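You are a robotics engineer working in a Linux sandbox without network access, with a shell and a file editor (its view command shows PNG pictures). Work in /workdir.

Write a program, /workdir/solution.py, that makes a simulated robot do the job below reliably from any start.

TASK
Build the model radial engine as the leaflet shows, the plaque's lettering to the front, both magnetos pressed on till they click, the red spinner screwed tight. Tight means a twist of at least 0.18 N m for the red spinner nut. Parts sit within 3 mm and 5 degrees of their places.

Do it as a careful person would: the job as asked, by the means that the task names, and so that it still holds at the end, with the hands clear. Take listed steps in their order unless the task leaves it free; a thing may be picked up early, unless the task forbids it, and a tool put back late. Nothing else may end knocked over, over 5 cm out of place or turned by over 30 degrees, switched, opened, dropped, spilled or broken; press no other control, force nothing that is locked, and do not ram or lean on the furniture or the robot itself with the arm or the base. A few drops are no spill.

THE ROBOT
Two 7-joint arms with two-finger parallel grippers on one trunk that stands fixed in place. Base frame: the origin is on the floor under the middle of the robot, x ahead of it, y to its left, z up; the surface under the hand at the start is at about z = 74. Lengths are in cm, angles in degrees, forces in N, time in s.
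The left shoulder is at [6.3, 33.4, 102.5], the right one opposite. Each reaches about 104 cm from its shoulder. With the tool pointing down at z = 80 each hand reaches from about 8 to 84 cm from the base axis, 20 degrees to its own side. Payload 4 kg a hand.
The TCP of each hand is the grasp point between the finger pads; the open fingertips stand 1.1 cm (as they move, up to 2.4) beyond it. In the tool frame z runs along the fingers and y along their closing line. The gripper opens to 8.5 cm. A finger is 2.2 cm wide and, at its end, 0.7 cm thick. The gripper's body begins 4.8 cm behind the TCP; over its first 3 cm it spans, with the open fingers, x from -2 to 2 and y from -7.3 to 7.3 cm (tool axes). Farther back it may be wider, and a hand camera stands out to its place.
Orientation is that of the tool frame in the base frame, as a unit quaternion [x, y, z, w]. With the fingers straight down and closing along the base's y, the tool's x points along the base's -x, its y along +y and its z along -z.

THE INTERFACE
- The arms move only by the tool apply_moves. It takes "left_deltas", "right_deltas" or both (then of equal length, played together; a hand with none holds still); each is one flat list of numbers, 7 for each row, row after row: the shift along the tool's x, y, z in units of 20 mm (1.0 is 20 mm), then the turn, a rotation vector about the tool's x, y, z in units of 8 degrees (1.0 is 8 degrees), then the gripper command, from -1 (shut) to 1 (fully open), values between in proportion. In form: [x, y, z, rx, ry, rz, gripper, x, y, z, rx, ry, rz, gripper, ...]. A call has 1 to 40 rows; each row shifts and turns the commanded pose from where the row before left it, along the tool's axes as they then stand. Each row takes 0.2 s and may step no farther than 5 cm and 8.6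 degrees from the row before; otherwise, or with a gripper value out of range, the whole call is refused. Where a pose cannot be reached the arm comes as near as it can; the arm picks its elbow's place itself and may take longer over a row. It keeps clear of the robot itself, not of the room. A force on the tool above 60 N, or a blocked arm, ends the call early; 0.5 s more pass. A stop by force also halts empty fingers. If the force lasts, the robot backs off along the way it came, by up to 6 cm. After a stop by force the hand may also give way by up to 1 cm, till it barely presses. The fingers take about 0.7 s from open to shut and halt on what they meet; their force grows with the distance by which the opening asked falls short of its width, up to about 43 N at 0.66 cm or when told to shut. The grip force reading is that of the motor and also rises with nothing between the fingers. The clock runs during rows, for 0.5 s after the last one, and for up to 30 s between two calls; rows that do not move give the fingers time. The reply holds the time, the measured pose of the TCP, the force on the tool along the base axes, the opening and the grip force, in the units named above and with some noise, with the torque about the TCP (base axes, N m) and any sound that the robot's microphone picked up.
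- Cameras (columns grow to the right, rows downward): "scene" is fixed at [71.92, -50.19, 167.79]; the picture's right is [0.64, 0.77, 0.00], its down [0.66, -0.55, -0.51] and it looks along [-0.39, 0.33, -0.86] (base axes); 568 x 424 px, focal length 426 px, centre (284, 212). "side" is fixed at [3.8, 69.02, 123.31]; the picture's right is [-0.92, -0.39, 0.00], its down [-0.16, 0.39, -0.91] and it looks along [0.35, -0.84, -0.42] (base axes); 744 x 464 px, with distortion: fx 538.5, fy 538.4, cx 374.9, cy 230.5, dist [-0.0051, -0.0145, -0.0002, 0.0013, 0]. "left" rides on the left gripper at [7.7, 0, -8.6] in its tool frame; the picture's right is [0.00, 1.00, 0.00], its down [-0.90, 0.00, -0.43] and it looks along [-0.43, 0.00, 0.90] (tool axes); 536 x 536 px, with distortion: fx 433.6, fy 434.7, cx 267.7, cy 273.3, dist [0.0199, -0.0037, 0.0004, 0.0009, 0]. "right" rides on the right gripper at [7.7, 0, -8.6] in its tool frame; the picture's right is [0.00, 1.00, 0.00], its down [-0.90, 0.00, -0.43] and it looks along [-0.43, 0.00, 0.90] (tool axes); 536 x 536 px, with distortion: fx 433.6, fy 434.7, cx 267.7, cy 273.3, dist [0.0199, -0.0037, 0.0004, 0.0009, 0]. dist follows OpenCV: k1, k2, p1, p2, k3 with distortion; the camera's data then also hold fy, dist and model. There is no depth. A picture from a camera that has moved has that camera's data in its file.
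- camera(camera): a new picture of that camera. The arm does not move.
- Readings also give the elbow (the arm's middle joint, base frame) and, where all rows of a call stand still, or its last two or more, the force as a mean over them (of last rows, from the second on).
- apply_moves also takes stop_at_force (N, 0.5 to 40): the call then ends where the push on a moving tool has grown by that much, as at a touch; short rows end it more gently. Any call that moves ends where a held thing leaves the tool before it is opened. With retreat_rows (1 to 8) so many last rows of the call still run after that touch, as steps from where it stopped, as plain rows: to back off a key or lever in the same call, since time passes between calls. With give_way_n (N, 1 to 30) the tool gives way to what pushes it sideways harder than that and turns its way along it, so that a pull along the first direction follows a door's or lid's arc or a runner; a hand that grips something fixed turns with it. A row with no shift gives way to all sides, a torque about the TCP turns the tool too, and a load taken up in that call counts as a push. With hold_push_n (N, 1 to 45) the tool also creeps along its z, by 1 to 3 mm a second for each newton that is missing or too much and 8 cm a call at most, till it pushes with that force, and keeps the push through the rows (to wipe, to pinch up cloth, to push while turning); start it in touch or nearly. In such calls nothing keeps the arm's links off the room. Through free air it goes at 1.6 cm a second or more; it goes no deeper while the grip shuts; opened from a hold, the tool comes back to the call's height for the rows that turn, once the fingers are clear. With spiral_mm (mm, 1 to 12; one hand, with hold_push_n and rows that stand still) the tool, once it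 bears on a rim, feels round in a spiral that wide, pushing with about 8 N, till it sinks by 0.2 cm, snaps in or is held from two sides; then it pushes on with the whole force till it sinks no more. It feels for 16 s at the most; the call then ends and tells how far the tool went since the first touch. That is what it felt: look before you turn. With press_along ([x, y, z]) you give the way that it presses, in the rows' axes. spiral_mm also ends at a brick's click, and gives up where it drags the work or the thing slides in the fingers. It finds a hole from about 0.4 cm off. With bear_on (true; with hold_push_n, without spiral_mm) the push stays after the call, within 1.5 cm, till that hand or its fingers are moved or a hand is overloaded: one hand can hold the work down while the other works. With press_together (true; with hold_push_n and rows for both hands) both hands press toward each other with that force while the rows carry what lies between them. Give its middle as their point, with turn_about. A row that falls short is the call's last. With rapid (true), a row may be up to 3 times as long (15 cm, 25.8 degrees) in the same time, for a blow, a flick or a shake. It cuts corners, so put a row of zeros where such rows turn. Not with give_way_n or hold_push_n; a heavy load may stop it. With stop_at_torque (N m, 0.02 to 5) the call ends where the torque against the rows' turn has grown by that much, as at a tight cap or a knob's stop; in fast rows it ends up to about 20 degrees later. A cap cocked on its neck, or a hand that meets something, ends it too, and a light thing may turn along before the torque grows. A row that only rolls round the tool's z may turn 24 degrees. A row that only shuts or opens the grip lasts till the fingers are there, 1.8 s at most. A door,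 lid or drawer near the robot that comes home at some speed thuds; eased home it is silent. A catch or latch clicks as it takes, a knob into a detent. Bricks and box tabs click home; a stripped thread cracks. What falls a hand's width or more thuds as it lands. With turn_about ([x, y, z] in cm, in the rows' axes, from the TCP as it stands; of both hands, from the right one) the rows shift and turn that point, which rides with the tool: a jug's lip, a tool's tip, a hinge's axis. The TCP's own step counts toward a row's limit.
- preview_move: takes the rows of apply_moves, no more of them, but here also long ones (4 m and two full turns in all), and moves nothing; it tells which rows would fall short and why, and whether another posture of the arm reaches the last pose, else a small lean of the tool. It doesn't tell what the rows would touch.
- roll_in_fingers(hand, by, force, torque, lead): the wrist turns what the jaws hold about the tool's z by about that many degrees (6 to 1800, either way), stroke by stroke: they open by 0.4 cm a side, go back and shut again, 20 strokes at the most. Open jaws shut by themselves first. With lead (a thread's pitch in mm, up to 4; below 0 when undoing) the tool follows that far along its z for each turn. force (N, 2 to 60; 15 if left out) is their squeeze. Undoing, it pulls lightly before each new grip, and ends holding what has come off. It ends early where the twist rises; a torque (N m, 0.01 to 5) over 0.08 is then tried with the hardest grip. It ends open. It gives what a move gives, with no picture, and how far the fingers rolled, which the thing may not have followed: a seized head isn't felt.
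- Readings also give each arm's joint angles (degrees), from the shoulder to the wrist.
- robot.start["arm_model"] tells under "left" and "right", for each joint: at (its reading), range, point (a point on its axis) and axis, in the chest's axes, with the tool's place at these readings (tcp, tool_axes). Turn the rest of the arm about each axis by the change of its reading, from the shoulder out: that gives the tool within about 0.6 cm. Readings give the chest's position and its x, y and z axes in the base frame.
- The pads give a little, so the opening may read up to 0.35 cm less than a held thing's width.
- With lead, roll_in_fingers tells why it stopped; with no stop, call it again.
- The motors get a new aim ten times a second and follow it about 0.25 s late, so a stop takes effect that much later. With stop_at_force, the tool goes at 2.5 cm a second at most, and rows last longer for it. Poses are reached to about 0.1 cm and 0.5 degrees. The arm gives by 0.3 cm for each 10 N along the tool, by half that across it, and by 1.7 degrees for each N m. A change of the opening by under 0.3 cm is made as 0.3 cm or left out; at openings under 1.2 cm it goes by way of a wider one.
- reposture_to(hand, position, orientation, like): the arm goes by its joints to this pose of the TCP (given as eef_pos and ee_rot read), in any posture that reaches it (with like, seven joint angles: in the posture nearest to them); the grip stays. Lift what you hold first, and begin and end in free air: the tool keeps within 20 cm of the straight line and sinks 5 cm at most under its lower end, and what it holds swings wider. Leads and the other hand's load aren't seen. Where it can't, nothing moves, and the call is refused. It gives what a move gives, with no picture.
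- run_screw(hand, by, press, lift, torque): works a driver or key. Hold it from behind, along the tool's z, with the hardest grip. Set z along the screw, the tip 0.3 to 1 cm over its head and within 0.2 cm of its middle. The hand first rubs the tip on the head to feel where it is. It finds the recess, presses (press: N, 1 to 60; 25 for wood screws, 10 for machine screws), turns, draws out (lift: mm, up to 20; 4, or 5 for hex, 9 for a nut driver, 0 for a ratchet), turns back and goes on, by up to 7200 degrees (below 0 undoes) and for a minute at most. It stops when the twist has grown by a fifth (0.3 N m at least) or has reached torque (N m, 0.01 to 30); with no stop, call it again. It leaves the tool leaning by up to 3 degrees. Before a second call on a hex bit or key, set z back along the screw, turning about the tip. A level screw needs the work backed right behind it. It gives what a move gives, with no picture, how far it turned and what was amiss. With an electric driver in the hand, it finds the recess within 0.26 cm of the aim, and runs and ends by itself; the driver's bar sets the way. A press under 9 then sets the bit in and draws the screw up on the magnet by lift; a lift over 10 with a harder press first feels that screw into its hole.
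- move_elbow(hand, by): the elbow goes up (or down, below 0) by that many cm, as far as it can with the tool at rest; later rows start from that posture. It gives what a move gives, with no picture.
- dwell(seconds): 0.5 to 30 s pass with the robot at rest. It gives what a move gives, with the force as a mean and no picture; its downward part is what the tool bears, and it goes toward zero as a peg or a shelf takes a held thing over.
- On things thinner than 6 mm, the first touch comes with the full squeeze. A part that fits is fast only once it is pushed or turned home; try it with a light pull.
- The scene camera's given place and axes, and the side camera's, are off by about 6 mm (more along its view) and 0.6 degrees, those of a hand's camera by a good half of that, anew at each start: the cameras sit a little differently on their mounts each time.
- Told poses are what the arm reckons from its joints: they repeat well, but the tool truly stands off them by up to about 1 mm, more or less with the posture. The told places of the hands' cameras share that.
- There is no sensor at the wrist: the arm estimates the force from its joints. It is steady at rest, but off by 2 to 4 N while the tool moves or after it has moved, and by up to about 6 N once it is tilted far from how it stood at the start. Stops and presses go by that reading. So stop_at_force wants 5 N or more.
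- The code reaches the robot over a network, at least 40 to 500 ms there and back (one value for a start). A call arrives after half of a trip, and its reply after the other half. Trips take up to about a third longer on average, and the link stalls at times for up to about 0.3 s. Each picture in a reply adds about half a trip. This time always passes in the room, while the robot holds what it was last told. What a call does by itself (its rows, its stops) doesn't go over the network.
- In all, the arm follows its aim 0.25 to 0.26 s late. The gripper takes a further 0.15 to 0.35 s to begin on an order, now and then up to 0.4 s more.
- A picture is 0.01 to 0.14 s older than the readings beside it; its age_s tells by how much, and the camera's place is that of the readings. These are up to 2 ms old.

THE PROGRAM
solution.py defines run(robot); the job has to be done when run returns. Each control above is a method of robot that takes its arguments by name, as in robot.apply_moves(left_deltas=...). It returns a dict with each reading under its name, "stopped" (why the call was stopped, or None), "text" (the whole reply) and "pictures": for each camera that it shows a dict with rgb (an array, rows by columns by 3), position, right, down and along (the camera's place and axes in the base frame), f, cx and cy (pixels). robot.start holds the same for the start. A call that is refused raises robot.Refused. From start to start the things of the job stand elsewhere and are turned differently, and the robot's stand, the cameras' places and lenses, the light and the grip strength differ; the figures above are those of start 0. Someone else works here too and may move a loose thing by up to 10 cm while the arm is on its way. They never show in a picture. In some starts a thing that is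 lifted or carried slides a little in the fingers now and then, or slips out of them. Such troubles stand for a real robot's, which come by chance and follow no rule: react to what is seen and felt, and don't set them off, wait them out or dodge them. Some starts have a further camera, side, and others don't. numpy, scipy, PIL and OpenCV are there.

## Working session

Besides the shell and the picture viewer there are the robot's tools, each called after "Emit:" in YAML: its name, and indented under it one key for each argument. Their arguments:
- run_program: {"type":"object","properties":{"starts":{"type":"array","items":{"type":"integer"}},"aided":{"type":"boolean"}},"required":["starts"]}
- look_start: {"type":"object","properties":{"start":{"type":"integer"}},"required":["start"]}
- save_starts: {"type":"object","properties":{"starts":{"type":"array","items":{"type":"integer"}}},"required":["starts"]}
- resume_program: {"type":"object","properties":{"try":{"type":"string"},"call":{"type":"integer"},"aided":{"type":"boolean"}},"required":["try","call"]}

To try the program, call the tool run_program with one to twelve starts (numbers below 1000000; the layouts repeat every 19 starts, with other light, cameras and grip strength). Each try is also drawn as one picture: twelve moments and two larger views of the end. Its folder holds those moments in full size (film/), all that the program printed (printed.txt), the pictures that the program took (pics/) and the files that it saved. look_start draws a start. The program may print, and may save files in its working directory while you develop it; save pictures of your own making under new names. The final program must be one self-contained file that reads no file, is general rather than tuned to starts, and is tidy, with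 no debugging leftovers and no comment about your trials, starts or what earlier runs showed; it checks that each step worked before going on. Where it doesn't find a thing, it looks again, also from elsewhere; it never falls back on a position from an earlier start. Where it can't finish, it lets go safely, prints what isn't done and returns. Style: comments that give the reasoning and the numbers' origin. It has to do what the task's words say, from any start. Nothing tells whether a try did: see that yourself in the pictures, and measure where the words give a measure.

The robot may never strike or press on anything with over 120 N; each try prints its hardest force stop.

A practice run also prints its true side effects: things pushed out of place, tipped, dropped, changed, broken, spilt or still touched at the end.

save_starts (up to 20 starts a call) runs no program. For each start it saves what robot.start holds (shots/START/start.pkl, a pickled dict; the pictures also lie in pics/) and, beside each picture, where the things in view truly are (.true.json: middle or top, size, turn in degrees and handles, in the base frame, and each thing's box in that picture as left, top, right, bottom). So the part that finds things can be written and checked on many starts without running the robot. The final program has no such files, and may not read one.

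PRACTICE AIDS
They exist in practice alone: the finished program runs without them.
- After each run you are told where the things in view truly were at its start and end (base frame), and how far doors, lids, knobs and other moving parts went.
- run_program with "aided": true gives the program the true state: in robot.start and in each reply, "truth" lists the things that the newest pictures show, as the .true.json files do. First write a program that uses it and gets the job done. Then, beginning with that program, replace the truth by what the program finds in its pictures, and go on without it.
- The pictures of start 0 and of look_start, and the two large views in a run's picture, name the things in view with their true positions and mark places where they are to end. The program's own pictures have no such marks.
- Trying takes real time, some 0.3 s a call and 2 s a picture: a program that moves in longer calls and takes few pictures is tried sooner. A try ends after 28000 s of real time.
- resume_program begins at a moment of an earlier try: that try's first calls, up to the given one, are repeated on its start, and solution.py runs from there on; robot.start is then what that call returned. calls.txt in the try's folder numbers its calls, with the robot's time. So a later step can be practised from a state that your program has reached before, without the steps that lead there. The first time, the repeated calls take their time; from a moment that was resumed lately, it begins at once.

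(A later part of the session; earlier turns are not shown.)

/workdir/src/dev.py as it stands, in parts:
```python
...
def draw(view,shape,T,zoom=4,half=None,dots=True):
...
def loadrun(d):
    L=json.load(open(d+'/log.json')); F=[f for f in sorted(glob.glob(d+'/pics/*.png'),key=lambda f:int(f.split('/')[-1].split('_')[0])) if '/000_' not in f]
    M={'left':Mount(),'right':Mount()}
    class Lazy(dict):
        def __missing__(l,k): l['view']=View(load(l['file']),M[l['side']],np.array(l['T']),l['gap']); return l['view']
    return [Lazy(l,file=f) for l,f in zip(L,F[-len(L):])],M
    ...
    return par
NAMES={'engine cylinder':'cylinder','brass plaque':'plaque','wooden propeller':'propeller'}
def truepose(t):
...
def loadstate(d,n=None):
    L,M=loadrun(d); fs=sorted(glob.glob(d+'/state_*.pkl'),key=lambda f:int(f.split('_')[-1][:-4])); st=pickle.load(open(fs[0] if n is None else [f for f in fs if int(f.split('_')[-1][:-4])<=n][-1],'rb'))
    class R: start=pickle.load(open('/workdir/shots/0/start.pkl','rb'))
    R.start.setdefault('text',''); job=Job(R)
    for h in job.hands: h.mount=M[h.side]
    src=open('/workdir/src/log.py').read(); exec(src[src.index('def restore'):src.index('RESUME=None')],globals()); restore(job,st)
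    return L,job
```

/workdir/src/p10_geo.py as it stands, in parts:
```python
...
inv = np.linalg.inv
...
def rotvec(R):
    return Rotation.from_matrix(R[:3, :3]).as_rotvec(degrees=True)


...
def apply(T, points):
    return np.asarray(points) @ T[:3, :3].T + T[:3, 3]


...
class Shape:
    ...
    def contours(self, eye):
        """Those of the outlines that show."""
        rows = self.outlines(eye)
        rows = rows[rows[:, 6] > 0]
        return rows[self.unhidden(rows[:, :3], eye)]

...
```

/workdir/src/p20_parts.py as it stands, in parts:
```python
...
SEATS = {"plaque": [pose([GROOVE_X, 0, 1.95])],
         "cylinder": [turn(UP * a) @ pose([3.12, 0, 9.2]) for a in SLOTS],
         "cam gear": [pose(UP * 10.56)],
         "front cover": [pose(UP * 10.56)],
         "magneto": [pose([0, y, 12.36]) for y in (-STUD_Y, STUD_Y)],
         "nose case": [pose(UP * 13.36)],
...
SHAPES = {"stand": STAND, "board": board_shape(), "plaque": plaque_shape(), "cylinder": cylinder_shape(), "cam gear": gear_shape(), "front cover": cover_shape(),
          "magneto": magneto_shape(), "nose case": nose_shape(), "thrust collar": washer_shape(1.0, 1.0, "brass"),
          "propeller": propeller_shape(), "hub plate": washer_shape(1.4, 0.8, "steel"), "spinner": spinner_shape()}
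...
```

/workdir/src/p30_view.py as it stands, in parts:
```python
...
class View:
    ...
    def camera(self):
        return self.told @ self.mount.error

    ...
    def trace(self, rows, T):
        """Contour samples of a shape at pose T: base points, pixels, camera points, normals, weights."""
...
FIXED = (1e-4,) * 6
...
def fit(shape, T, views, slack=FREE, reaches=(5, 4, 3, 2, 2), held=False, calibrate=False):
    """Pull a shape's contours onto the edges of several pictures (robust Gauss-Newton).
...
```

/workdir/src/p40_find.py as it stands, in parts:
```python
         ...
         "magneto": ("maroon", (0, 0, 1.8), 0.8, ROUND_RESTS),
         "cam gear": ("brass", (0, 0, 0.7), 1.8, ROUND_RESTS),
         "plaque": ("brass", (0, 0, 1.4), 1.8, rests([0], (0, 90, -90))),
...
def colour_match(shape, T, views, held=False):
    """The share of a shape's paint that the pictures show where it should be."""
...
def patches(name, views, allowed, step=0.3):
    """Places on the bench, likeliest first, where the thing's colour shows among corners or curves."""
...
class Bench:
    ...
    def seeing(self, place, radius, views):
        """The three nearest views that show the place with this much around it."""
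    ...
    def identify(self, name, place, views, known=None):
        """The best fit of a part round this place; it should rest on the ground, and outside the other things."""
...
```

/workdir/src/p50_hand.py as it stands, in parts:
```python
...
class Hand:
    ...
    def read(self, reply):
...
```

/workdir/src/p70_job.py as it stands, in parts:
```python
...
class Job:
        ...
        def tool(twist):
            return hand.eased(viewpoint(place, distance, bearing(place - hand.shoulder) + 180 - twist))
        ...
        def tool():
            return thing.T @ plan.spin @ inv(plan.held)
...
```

View /workdir/v/a.png

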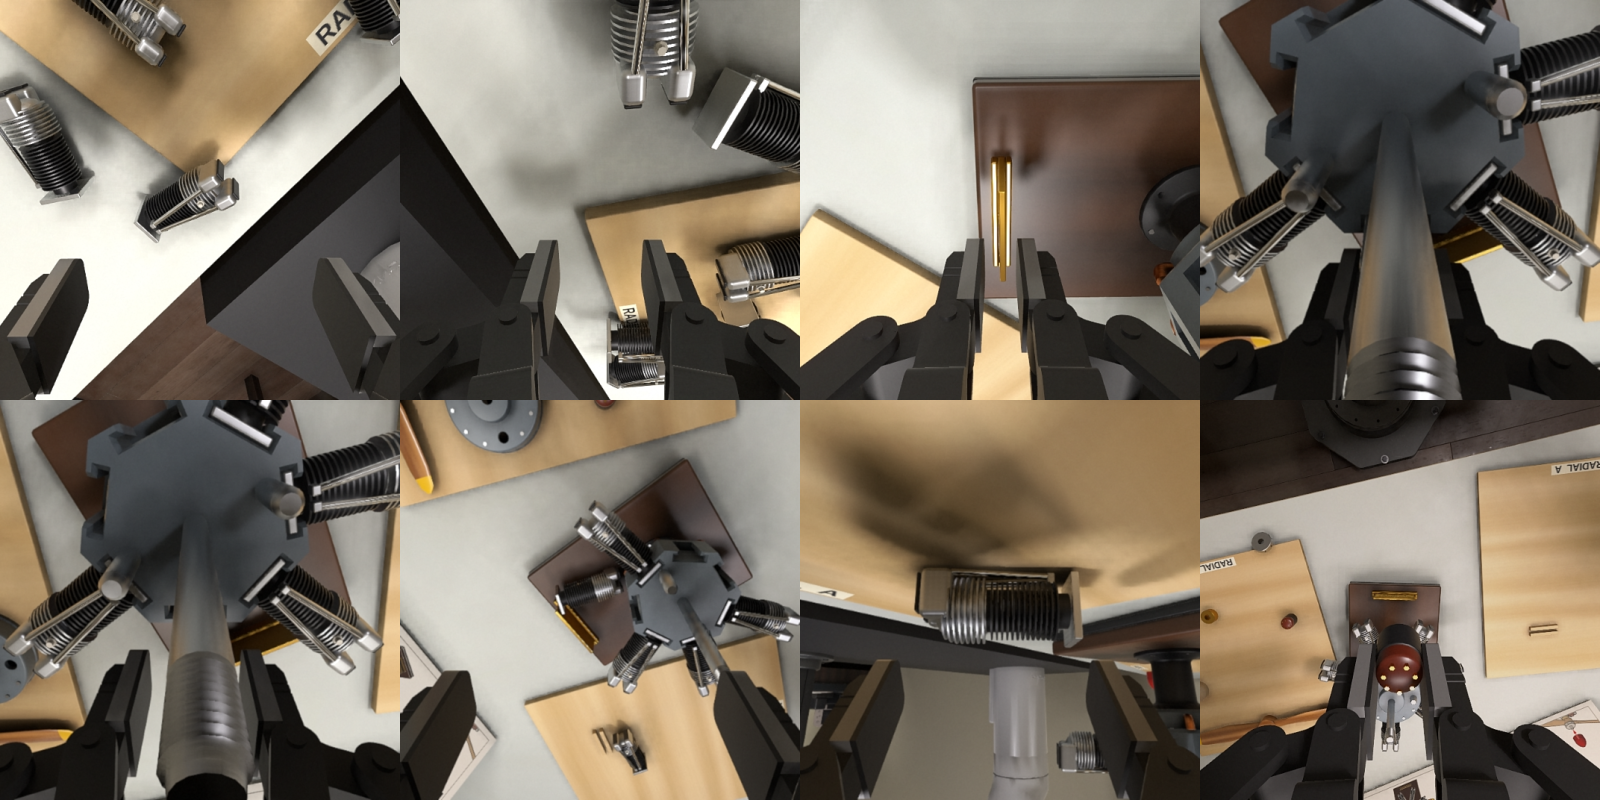

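```bash
cd /workdir; t() { awk -v a=$2 -v b=$3 '$1>=a && $1<=b' runs/$1/trace.txt | grep -v 'reposture_to $' | sed -e 's/  */ /g' | cut -c1-130; echo; }; t 017_start41 425 508 | grep -e feel -e heard -e PRINT -e 'measure_stand' -e check_s -e STEP | grep -v pic; t 017_start39 700 1266 | grep -e heard -e PRINT | cut -c1-70 | head -32
```

```text
427 1149s measure_stand 0.61/751 [-0. 0. -0.01 0. 0. 0.12]
429 1158s feel insert False left [ 0.03 0.06 -0.15] F [-1.3 0.1 3.1] gap 7.12
430 1165s feel insert True left [ 0.06 -0.05 1.31] F [-1.9 0.8 3.8] gap 7.08
431 1166s feel insert True left [ 0.05 -0.05 1.31] F [-1.7 0.5 3.7] gap 7.08
433 1170s feel insert True left [ 0.05 -0.07 1.41] F [-1.9 -0.7 1.1] gap 7.08
435 1174s feel insert True left [0. 0.01 0.32] F [-0.1 0.5 3.1] gap 7.08
438 1177s check_seated 0.37/302 [ 0.02 -0.06 0.01 -0.08 0.09 -1.34]
438 1177s STEP magneto real 1722 wait 1463
452 1218s measure_stand 0.56/650 [-0.01 -0.02 0.01 -0. 0. -0.13]
455 1225s measure_stand 0.55/1127 [ 0.01 0.01 0.03 -0. 0. -0.05]
457 1228s feel insert True left [-0. -0.06 1.12] F [-1.3 1. 3. ] gap 1.84
459 1230s measure_stand 0.56/1139 [ 0. -0.01 0.01 -0. 0. 0.01]
461 1235s feel insert True left [0. 0.1 0.45] F [1.4 3.2 2.5] gap 1.84
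463 1236s measure_stand 0.56/1132 [-0. 0.01 0.01 -0. 0. -0. ]
465 1240s feel insert True left [-0.12 0.07 0.93] F [0.2 0.5 2.9] gap 1.8
467 1241s measure_stand 0.54/1140 [ 0. 0.01 0. -0. 0. 0.02]
469 1246s feel insert True left [0.11 0.09 0.47] F [-0.3 0.9 3.1] gap 1.8
471 1247s measure_stand 0.56/1124 [-0.01 -0.01 0.01 -0. 0. -0.02]
473 1252s feel insert True left [-0.05 -0.05 0.96] F [0. 0.2 2.8] gap 1.8
475 1253s measure_stand 0.55/1138 [-0. 0. 0.01 -0. 0. 0.02]
477 1257s feel insert True left [-0.02 0.01 1.09] F [-0.3 1.6 5.4] gap 1.8
479 1258s measure_stand 0.53/1132 [ 0. -0. 0.03 0. 0. 0.03]
481 1262s feel insert True left [ 0.01 -0.08 1.04] F [-0.7 1. 5.5] gap 1.8
483 1263s measure_stand 0.53/1128 [ 0.01 -0. 0.01 0. 0. 0.01]
485 1267s feel insert True left [0.05 0.05 1.02] F [-0.2 0. 3.5] gap 1.8
487 1268s measure_stand 0.52/1126 [-0.02 -0.01 0. 0. 0. 0.03]
489 1272s feel insert True left [0. 0.03 1.01] F [-0.2 1.1 3.6] gap 1.8
491 1273s measure_stand 0.53/1130 [ 0.02 0.01 0. 0. 0. -0.04]
493 1278s feel insert True left [-0.01 -0.04 0.99] F [-0.5 1.6 2.4] gap 1.8
495 1279s measure_stand 0.53/1125 [-0.02 0.01 0. 0. 0. 0. ]
497 1283s feel insert True left [-0.03 -0.01 0.96] F [-1. 1.8 3. ] gap 1.76
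499 1284s measure_stand 0.53/1135 [ 0.02 -0.01 -0.01 0. 0. 0.02]
501 1289s feel insert False left [0.03 0.03 0.16] F [-0.4 3.5 4.2] gap 1.76
502 1290s < apply_moves heard: snap
502 1290s feel insert False left [0.03 0.05 0.42] F [-1.6 2.8 10.8] gap 1.76
503 1292s feel insert False left [0.02 0.02 0.41] F [-1.7 2.8 17. ] gap 1.76
504 1293s feel insert False left [0.04 0.04 0.41] F [-3.9 1.6 21.8] gap 1.76
504 1293s PRINT magneto: it sticks 0.3 cm above its seat
505 1296s feel recover True left [ -0.43 -0.63 -11.08] F [-4.8 -3. -6.6] gap 1.8
506 1299s < apply_moves heard: pop
739 1887s < apply_moves heard: snap | stopped in row 14 (right hand): 
742 1891s PRINT magneto: it sticks 0.3 cm above its seat
743 1896s < apply_moves heard: pop
776 1980s < apply_moves heard: snap | stopped in row 4 (right hand): f
778 1982s PRINT magneto: it sticks 0.2 cm above its seat
779 1987s < apply_moves heard: pop
823 2081s < apply_moves heard: snap | stopped in row 4 (right hand): f
825 2084s PRINT magneto: it sticks 0.3 cm above its seat
826 2085s < apply_moves heard: pop | stopped in row 4 (right hand): fo
869 2181s < apply_moves heard: snap | stopped in row 13 (right hand): 
872 2185s PRINT magneto: it sticks 0.4 cm above its seat
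873 2190s < apply_moves heard: pop
907 2274s PRINT magneto: it sticks 0.4 cm above its seat
1004 2439s PRINT magneto: it does not go in
1048 2538s < apply_moves heard: snap | stopped in row 4 (right hand): 
1050 2541s PRINT magneto: it sticks 0.3 cm above its seat
1051 2546s < apply_moves heard: pop
1094 2639s < apply_moves heard: snap | stopped in row 4 (right hand): 
1096 2641s PRINT magneto: it sticks 0.3 cm above its seat
1097 2643s < apply_moves heard: pop | stopped in row 4 (right hand): f
1123 2717s < apply_moves heard: snap | stopped in row 14 (right hand):
1126 2721s PRINT magneto: it sticks 0.3 cm above its seat
1127 2723s < apply_moves heard: pop | stopped in row 4 (right hand): f
1184 2836s PRINT magneto: it does not click
1229 2938s < apply_moves heard: snap | stopped in row 3 (right hand): 
1231 2940s PRINT magneto: it sticks 0.2 cm above its seat
1232 2946s < apply_moves heard: pop
1263 3024s < apply_moves heard: snap | stopped in row 4 (right hand): 
1265 3026s PRINT magneto: it sticks 0.3 cm above its seat
1266 3029s < apply_moves heard: pop
```

```bash
cd /workdir; cat > /tmp/a.py <<'E'
exec(open('/workdir/src/dev.py').read())
L,job=loadstate('/workdir/runs/017_start41',530)
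ims=[]
def full(v,shape,T):
    im=v.rgb.copy(); rows=shape.contours(apply(inv(T),v.camera[:3,3])); _,uv,_,n,w=v.trace(rows,T)
    for p in uv[w>0]: cv2.circle(im,tuple(p.round().astype(int)),1,(0,255,0),-1)
    return im
for i in (142,):
    l=L[i]; ims.append(full(l['view'],job.bench.stand.shape,np.array(l['stand'])))
L,job=loadstate('/workdir/runs/017_start40',450)
for i in (123,):
    l=L[i]; ims.append(draw(l['view'],SHAPES['cam gear'],np.array(l['stand'])@SEATS['cam gear'][0],zoom=536,half=90))
views=[l['view'] for l in L[:24]]
b=job.bench
pl=patches('propeller',views,lambda p:p[...,0]>b.front)[:3]; print(pl)
se=b.seeing(pl[0],2.5,views); f=b.identify('propeller',pl[0],se); print(f.score,f.T[:3,3],rotvec(f.T),[ (fit(SHAPES['propeller'],f.T,[v],FIXED,[2]).score,colour_match(SHAPES['propeller'],f.T,[v])) for v in se])
ims.append(full(se[0],SHAPES['propeller'],f.T))
cv2.imwrite('/workdir/v/a.png',np.hstack(ims)[...,::-1])
E
OMP_NUM_THREADS=1 python3 /tmp/a.py
```

```text
[[ 55.7 -20.1  75.8]
 [ 73.7  65.1  75.8]
 [ 77.3  68.1  75.8]]
0.25289053571390185 [ 55.431 -20.154  74.608] [-4.331 23.797 -1.032] [(np.float64(0.2710969162564982), np.float32(0.88536245)), (np.float64(0.24605030707421852), np.float32(0.64363325)), (np.float64(0.21240353760241276), np.float32(0.5750029))]
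```

View /workdir/v/a.png

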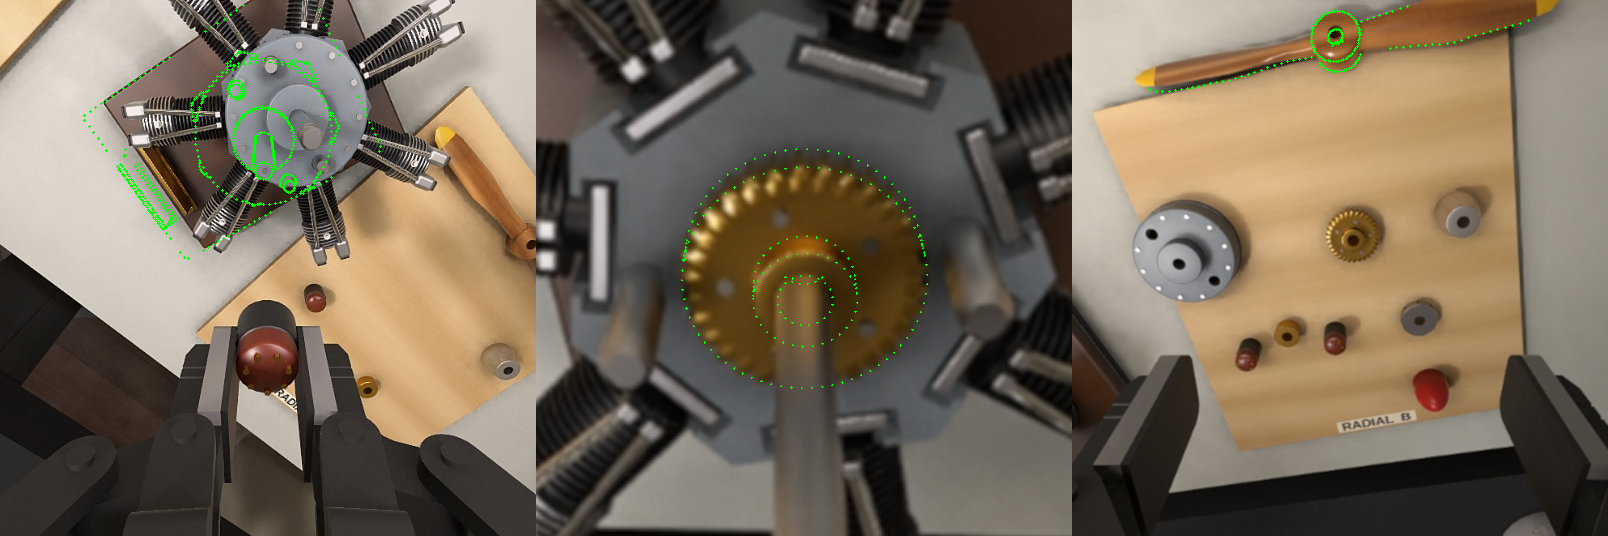

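```bash
cd /workdir; t() { awk -v a=$2 -v b=$3 '$1>=a && $1<=b' runs/$1/trace.txt | grep -v 'reposture_to $' | sed -e 's/  */ /g' | cut -c1-150; echo; }; t 017_start39 1128 1184 | grep -e 'plan' -e 'feel' -e '< a' -e 'pic.*insert' | grep -v 'hand): force' | sed -n '1,4p;18,60p'; cat > /tmp/a.py <<'E'
exec(open('/workdir/src/dev.py').read())
for r in (19,40,41,39):
    d='/workdir/runs/017_start%d'%r; L,_=loadrun(d); out=collections.defaultdict(list); last=None; cnt=0
    for i,l in enumerate(L):
        if l['tag'].startswith('insert'):
            cnt=cnt+1 if last==i-1 else 0; last=i
            if cnt>1: continue
            LL,job=loadstate(d,l['n']); 
            if i+1>=len(L): continue
            f=fit(job.bench.stand.shape,np.array(L[i+1]['stand']),[LL[i]['view']],(.05,.05,.01,1e-3,1e-3,.3),[3,2,2]); out[l['carried'][0]].append('%.2f/%d'%(f.score,f.size))
    for k,v in out.items(): print(r,k,' '.join(sorted(v)[:8]))
E
OMP_NUM_THREADS=1 python3 /tmp/a.py
```

```text
1132 2739s feel set_down True left [-0.01 -0.06 0.49] F [-0.1 0.1 1.8] gap 1.79
1134 2743s plan magneto [ 44.26 -18.55 76.39] tilt 0 right c0.8 w1.8 lean -11>-11 held [0.25 0. 3.11] seat [ 0. -2.57]
1139 2758s plan magneto [ 44.03 -18.72 75.92] tilt 0 right c0.8 w1.8 lean -12>-11 held [0.25 0. 3.11] seat [ 0. -2.57]
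1144 2775s feel pick False left [-0.04 0.03 -0.02] F [-0.3 0.5 0.6] gap 2.6
1177 2823s feel insert True left [-0.05 0.05 0.57] F [ 0.2 -1.2 1.7] gap 1.79
1179 2824s pic 303 insert
1181 2829s feel insert False left [0.1 0. 0.07] F [ 3.5 -1.9 2.5] gap 1.79
1182 2830s feel insert True left [ 0.1 -0.01 0.33] F [ 0. -1.3 2.1] gap 1.79
19 plaque 0.30/188
19 cylinder 0.51/321 0.53/381 0.54/410 0.54/420 0.54/432 0.54/443 0.55/420 0.55/477
40 plaque 0.17/132 0.40/142
40 cylinder 0.48/307 0.50/286 0.50/384 0.51/384 0.51/449 0.53/289 0.53/295 0.55/505
40 cam gear 0.43/451
41 plaque 0.36/130
41 cylinder 0.47/434 0.52/425 0.54/334 0.54/334 0.54/454 0.55/533 0.57/470 0.58/438
41 cam gear 0.48/442 0.51/426
41 front cover 0.22/626
41 magneto 0.48/515 0.49/520 0.51/536 0.53/513 0.54/526
39 plaque 0.45/122 0.45/126 0.48/117
39 cylinder 0.29/403 0.31/361 0.46/504 0.48/383 0.48/432 0.50/294 0.50/466 0.53/501
39 cam gear 0.41/414 0.42/409
39 front cover 0.11/489
39 magneto 0.32/511 0.33/510 0.33/511 0.33/518 0.33/519 0.34/503 0.34/506 0.34/506
```

```bash
cd /workdir; t() { awk -v a=$2 -v b=$3 '$1>=a && $1<=b' runs/$1/trace.txt | grep -v 'reposture_to $' | sed -e 's/  */ /g' | cut -c1-150; echo; }; t 017_start39 1174 1192 | grep -v 'hand): force' | head -22; t 017_start39 900 914 | grep -v 'hand): force' | head -14; cat > /tmp/a.py <<'E'
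exec(open('/workdir/src/dev.py').read())
L,job=loadstate('/workdir/runs/017_start39',1150)
ims=[]
def full(im,v,shape,T,c=(0,255,0)):
    rows=shape.contours(apply(inv(T),v.camera[:3,3])); _,uv,_,n,w=v.trace(rows,T)
    for p in uv[w>0]: im[int(round(p[1])),int(round(p[0]))]=c
    return im
i0=[i for i,l in enumerate(L) if l['n']>1144][0]
for i in (i0+1,303,304):
    l=L[i]; v=l['view']; im=full(v.rgb.copy(),v,job.bench.stand.shape,np.array(L[i+1]['stand'])); ims.append(cv2.resize(full(im,v,SHAPES['magneto'],v.tool@np.array(L[i0]['carried'][1]),(0,255,255))[100:460,100:436],None,fx=1.6,fy=1.6))
cv2.imwrite('/workdir/v/a.png',np.hstack(ims)[...,::-1])
E
OMP_NUM_THREADS=1 python3 /tmp/a.py
```

```text
1175 2819s pic 302 insert
1175 2819s measure_carried 0.51/49 [-0. 0. -0. 0.03 -0.05 0.01]
1175 2819s measure_carried 0.51/49 [ 0.38 -0. 0.42 0.09 -0.1 0.05]
1175 2819s measure_stand 0.53/967 [-0. 0. -0. 0. 0. 0.01]
1177 2823s feel insert True left [-0.05 0.05 0.57] F [ 0.2 -1.2 1.7] gap 1.79
1179 2824s pic 303 insert
1179 2824s measure_carried 0.53/49 [-0. -0. 0. 0. -0.07 0. ]
1179 2824s measure_carried 0.54/49 [ 0.39 -0. 0.42 0.04 -0.05 0.02]
1179 2824s measure_stand 0.53/951 [ 0. 0. -0.01 0. 0. 0.02]
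1181 2829s feel insert False left [0.1 0. 0.07] F [ 3.5 -1.9 2.5] gap 1.79
1182 2830s feel insert True left [ 0.1 -0.01 0.33] F [ 0. -1.3 2.1] gap 1.79
1184 2836s PRINT magneto: it does not click
1185 2841s feel recover False left [ 0.25 -0.08 -1.19] F [ 1.8 -1.3 0.4] gap 1.79
1189 2854s pic 304 set_down
1189 2854s measure_carried 0.38/49 [ 0.01 0. 0.01 0.04 -0.22 0.01]
1189 2854s measure_carried 0.55/49 [ 0.52 -0. 0.28 0.07 0. 0.03]
1190 2857s feel set_down False left [-0.06 0.06 0.2 ] F [-1.7 -0.4 3.9] gap 1.79
1192 2861s STEP magneto real 4514 wait 4064
1192 2861s plan magneto [ 44.18 -18.44 76.1 ] tilt 0 right c0.8 w1.8 lean -12>-12 held [0.25 0. 3.11] seat [0. 2.57]

900 2264s feel insert True left [-0.02 0.11 0.8 ] F [-0.2 1.7 -0.9] gap 1.79
902 2265s pic 241 insert
902 2265s measure_carried 0.36/48 [ 0. 0. 0. 0.02 0.01 -0. ]
902 2265s measure_carried 0.36/48 [ 0.4 0. 0.46 0.38 3.63 -0.18]
902 2265s measure_stand 0.47/1043 [-0.01 0. 0. -0. 0. -0.02]
904 2270s feel insert True left [-0.02 0.13 0.27] F [0.6 2. 0.9] gap 1.79
905 2271s feel insert True left [-0.06 0.18 0.54] F [-0.3 2.5 0.1] gap 1.79
906 2273s feel insert True left [-0.04 0.17 0.55] F [0.7 0.1 0.6] gap 1.79
907 2274s feel insert True left [-0.04 0.17 0.57] F [ 0.2 -0.6 2.3] gap 1.79
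907 2274s PRINT magneto: it sticks 0.4 cm above its seat
908 2279s feel recover False left [-0.03 -0.08 0.02] F [ 0.5 -0.3 1.4] gap 1.79
912 2292s pic 242 set_down
912 2292s measure_carried 0.37/48 [ 0. 0. -0. 0.03 0.08 -0. ]
912 2292s measure_carried 0.43/47 [ 0.42 -0. 0.44 0.04 3.93 0.02]
```

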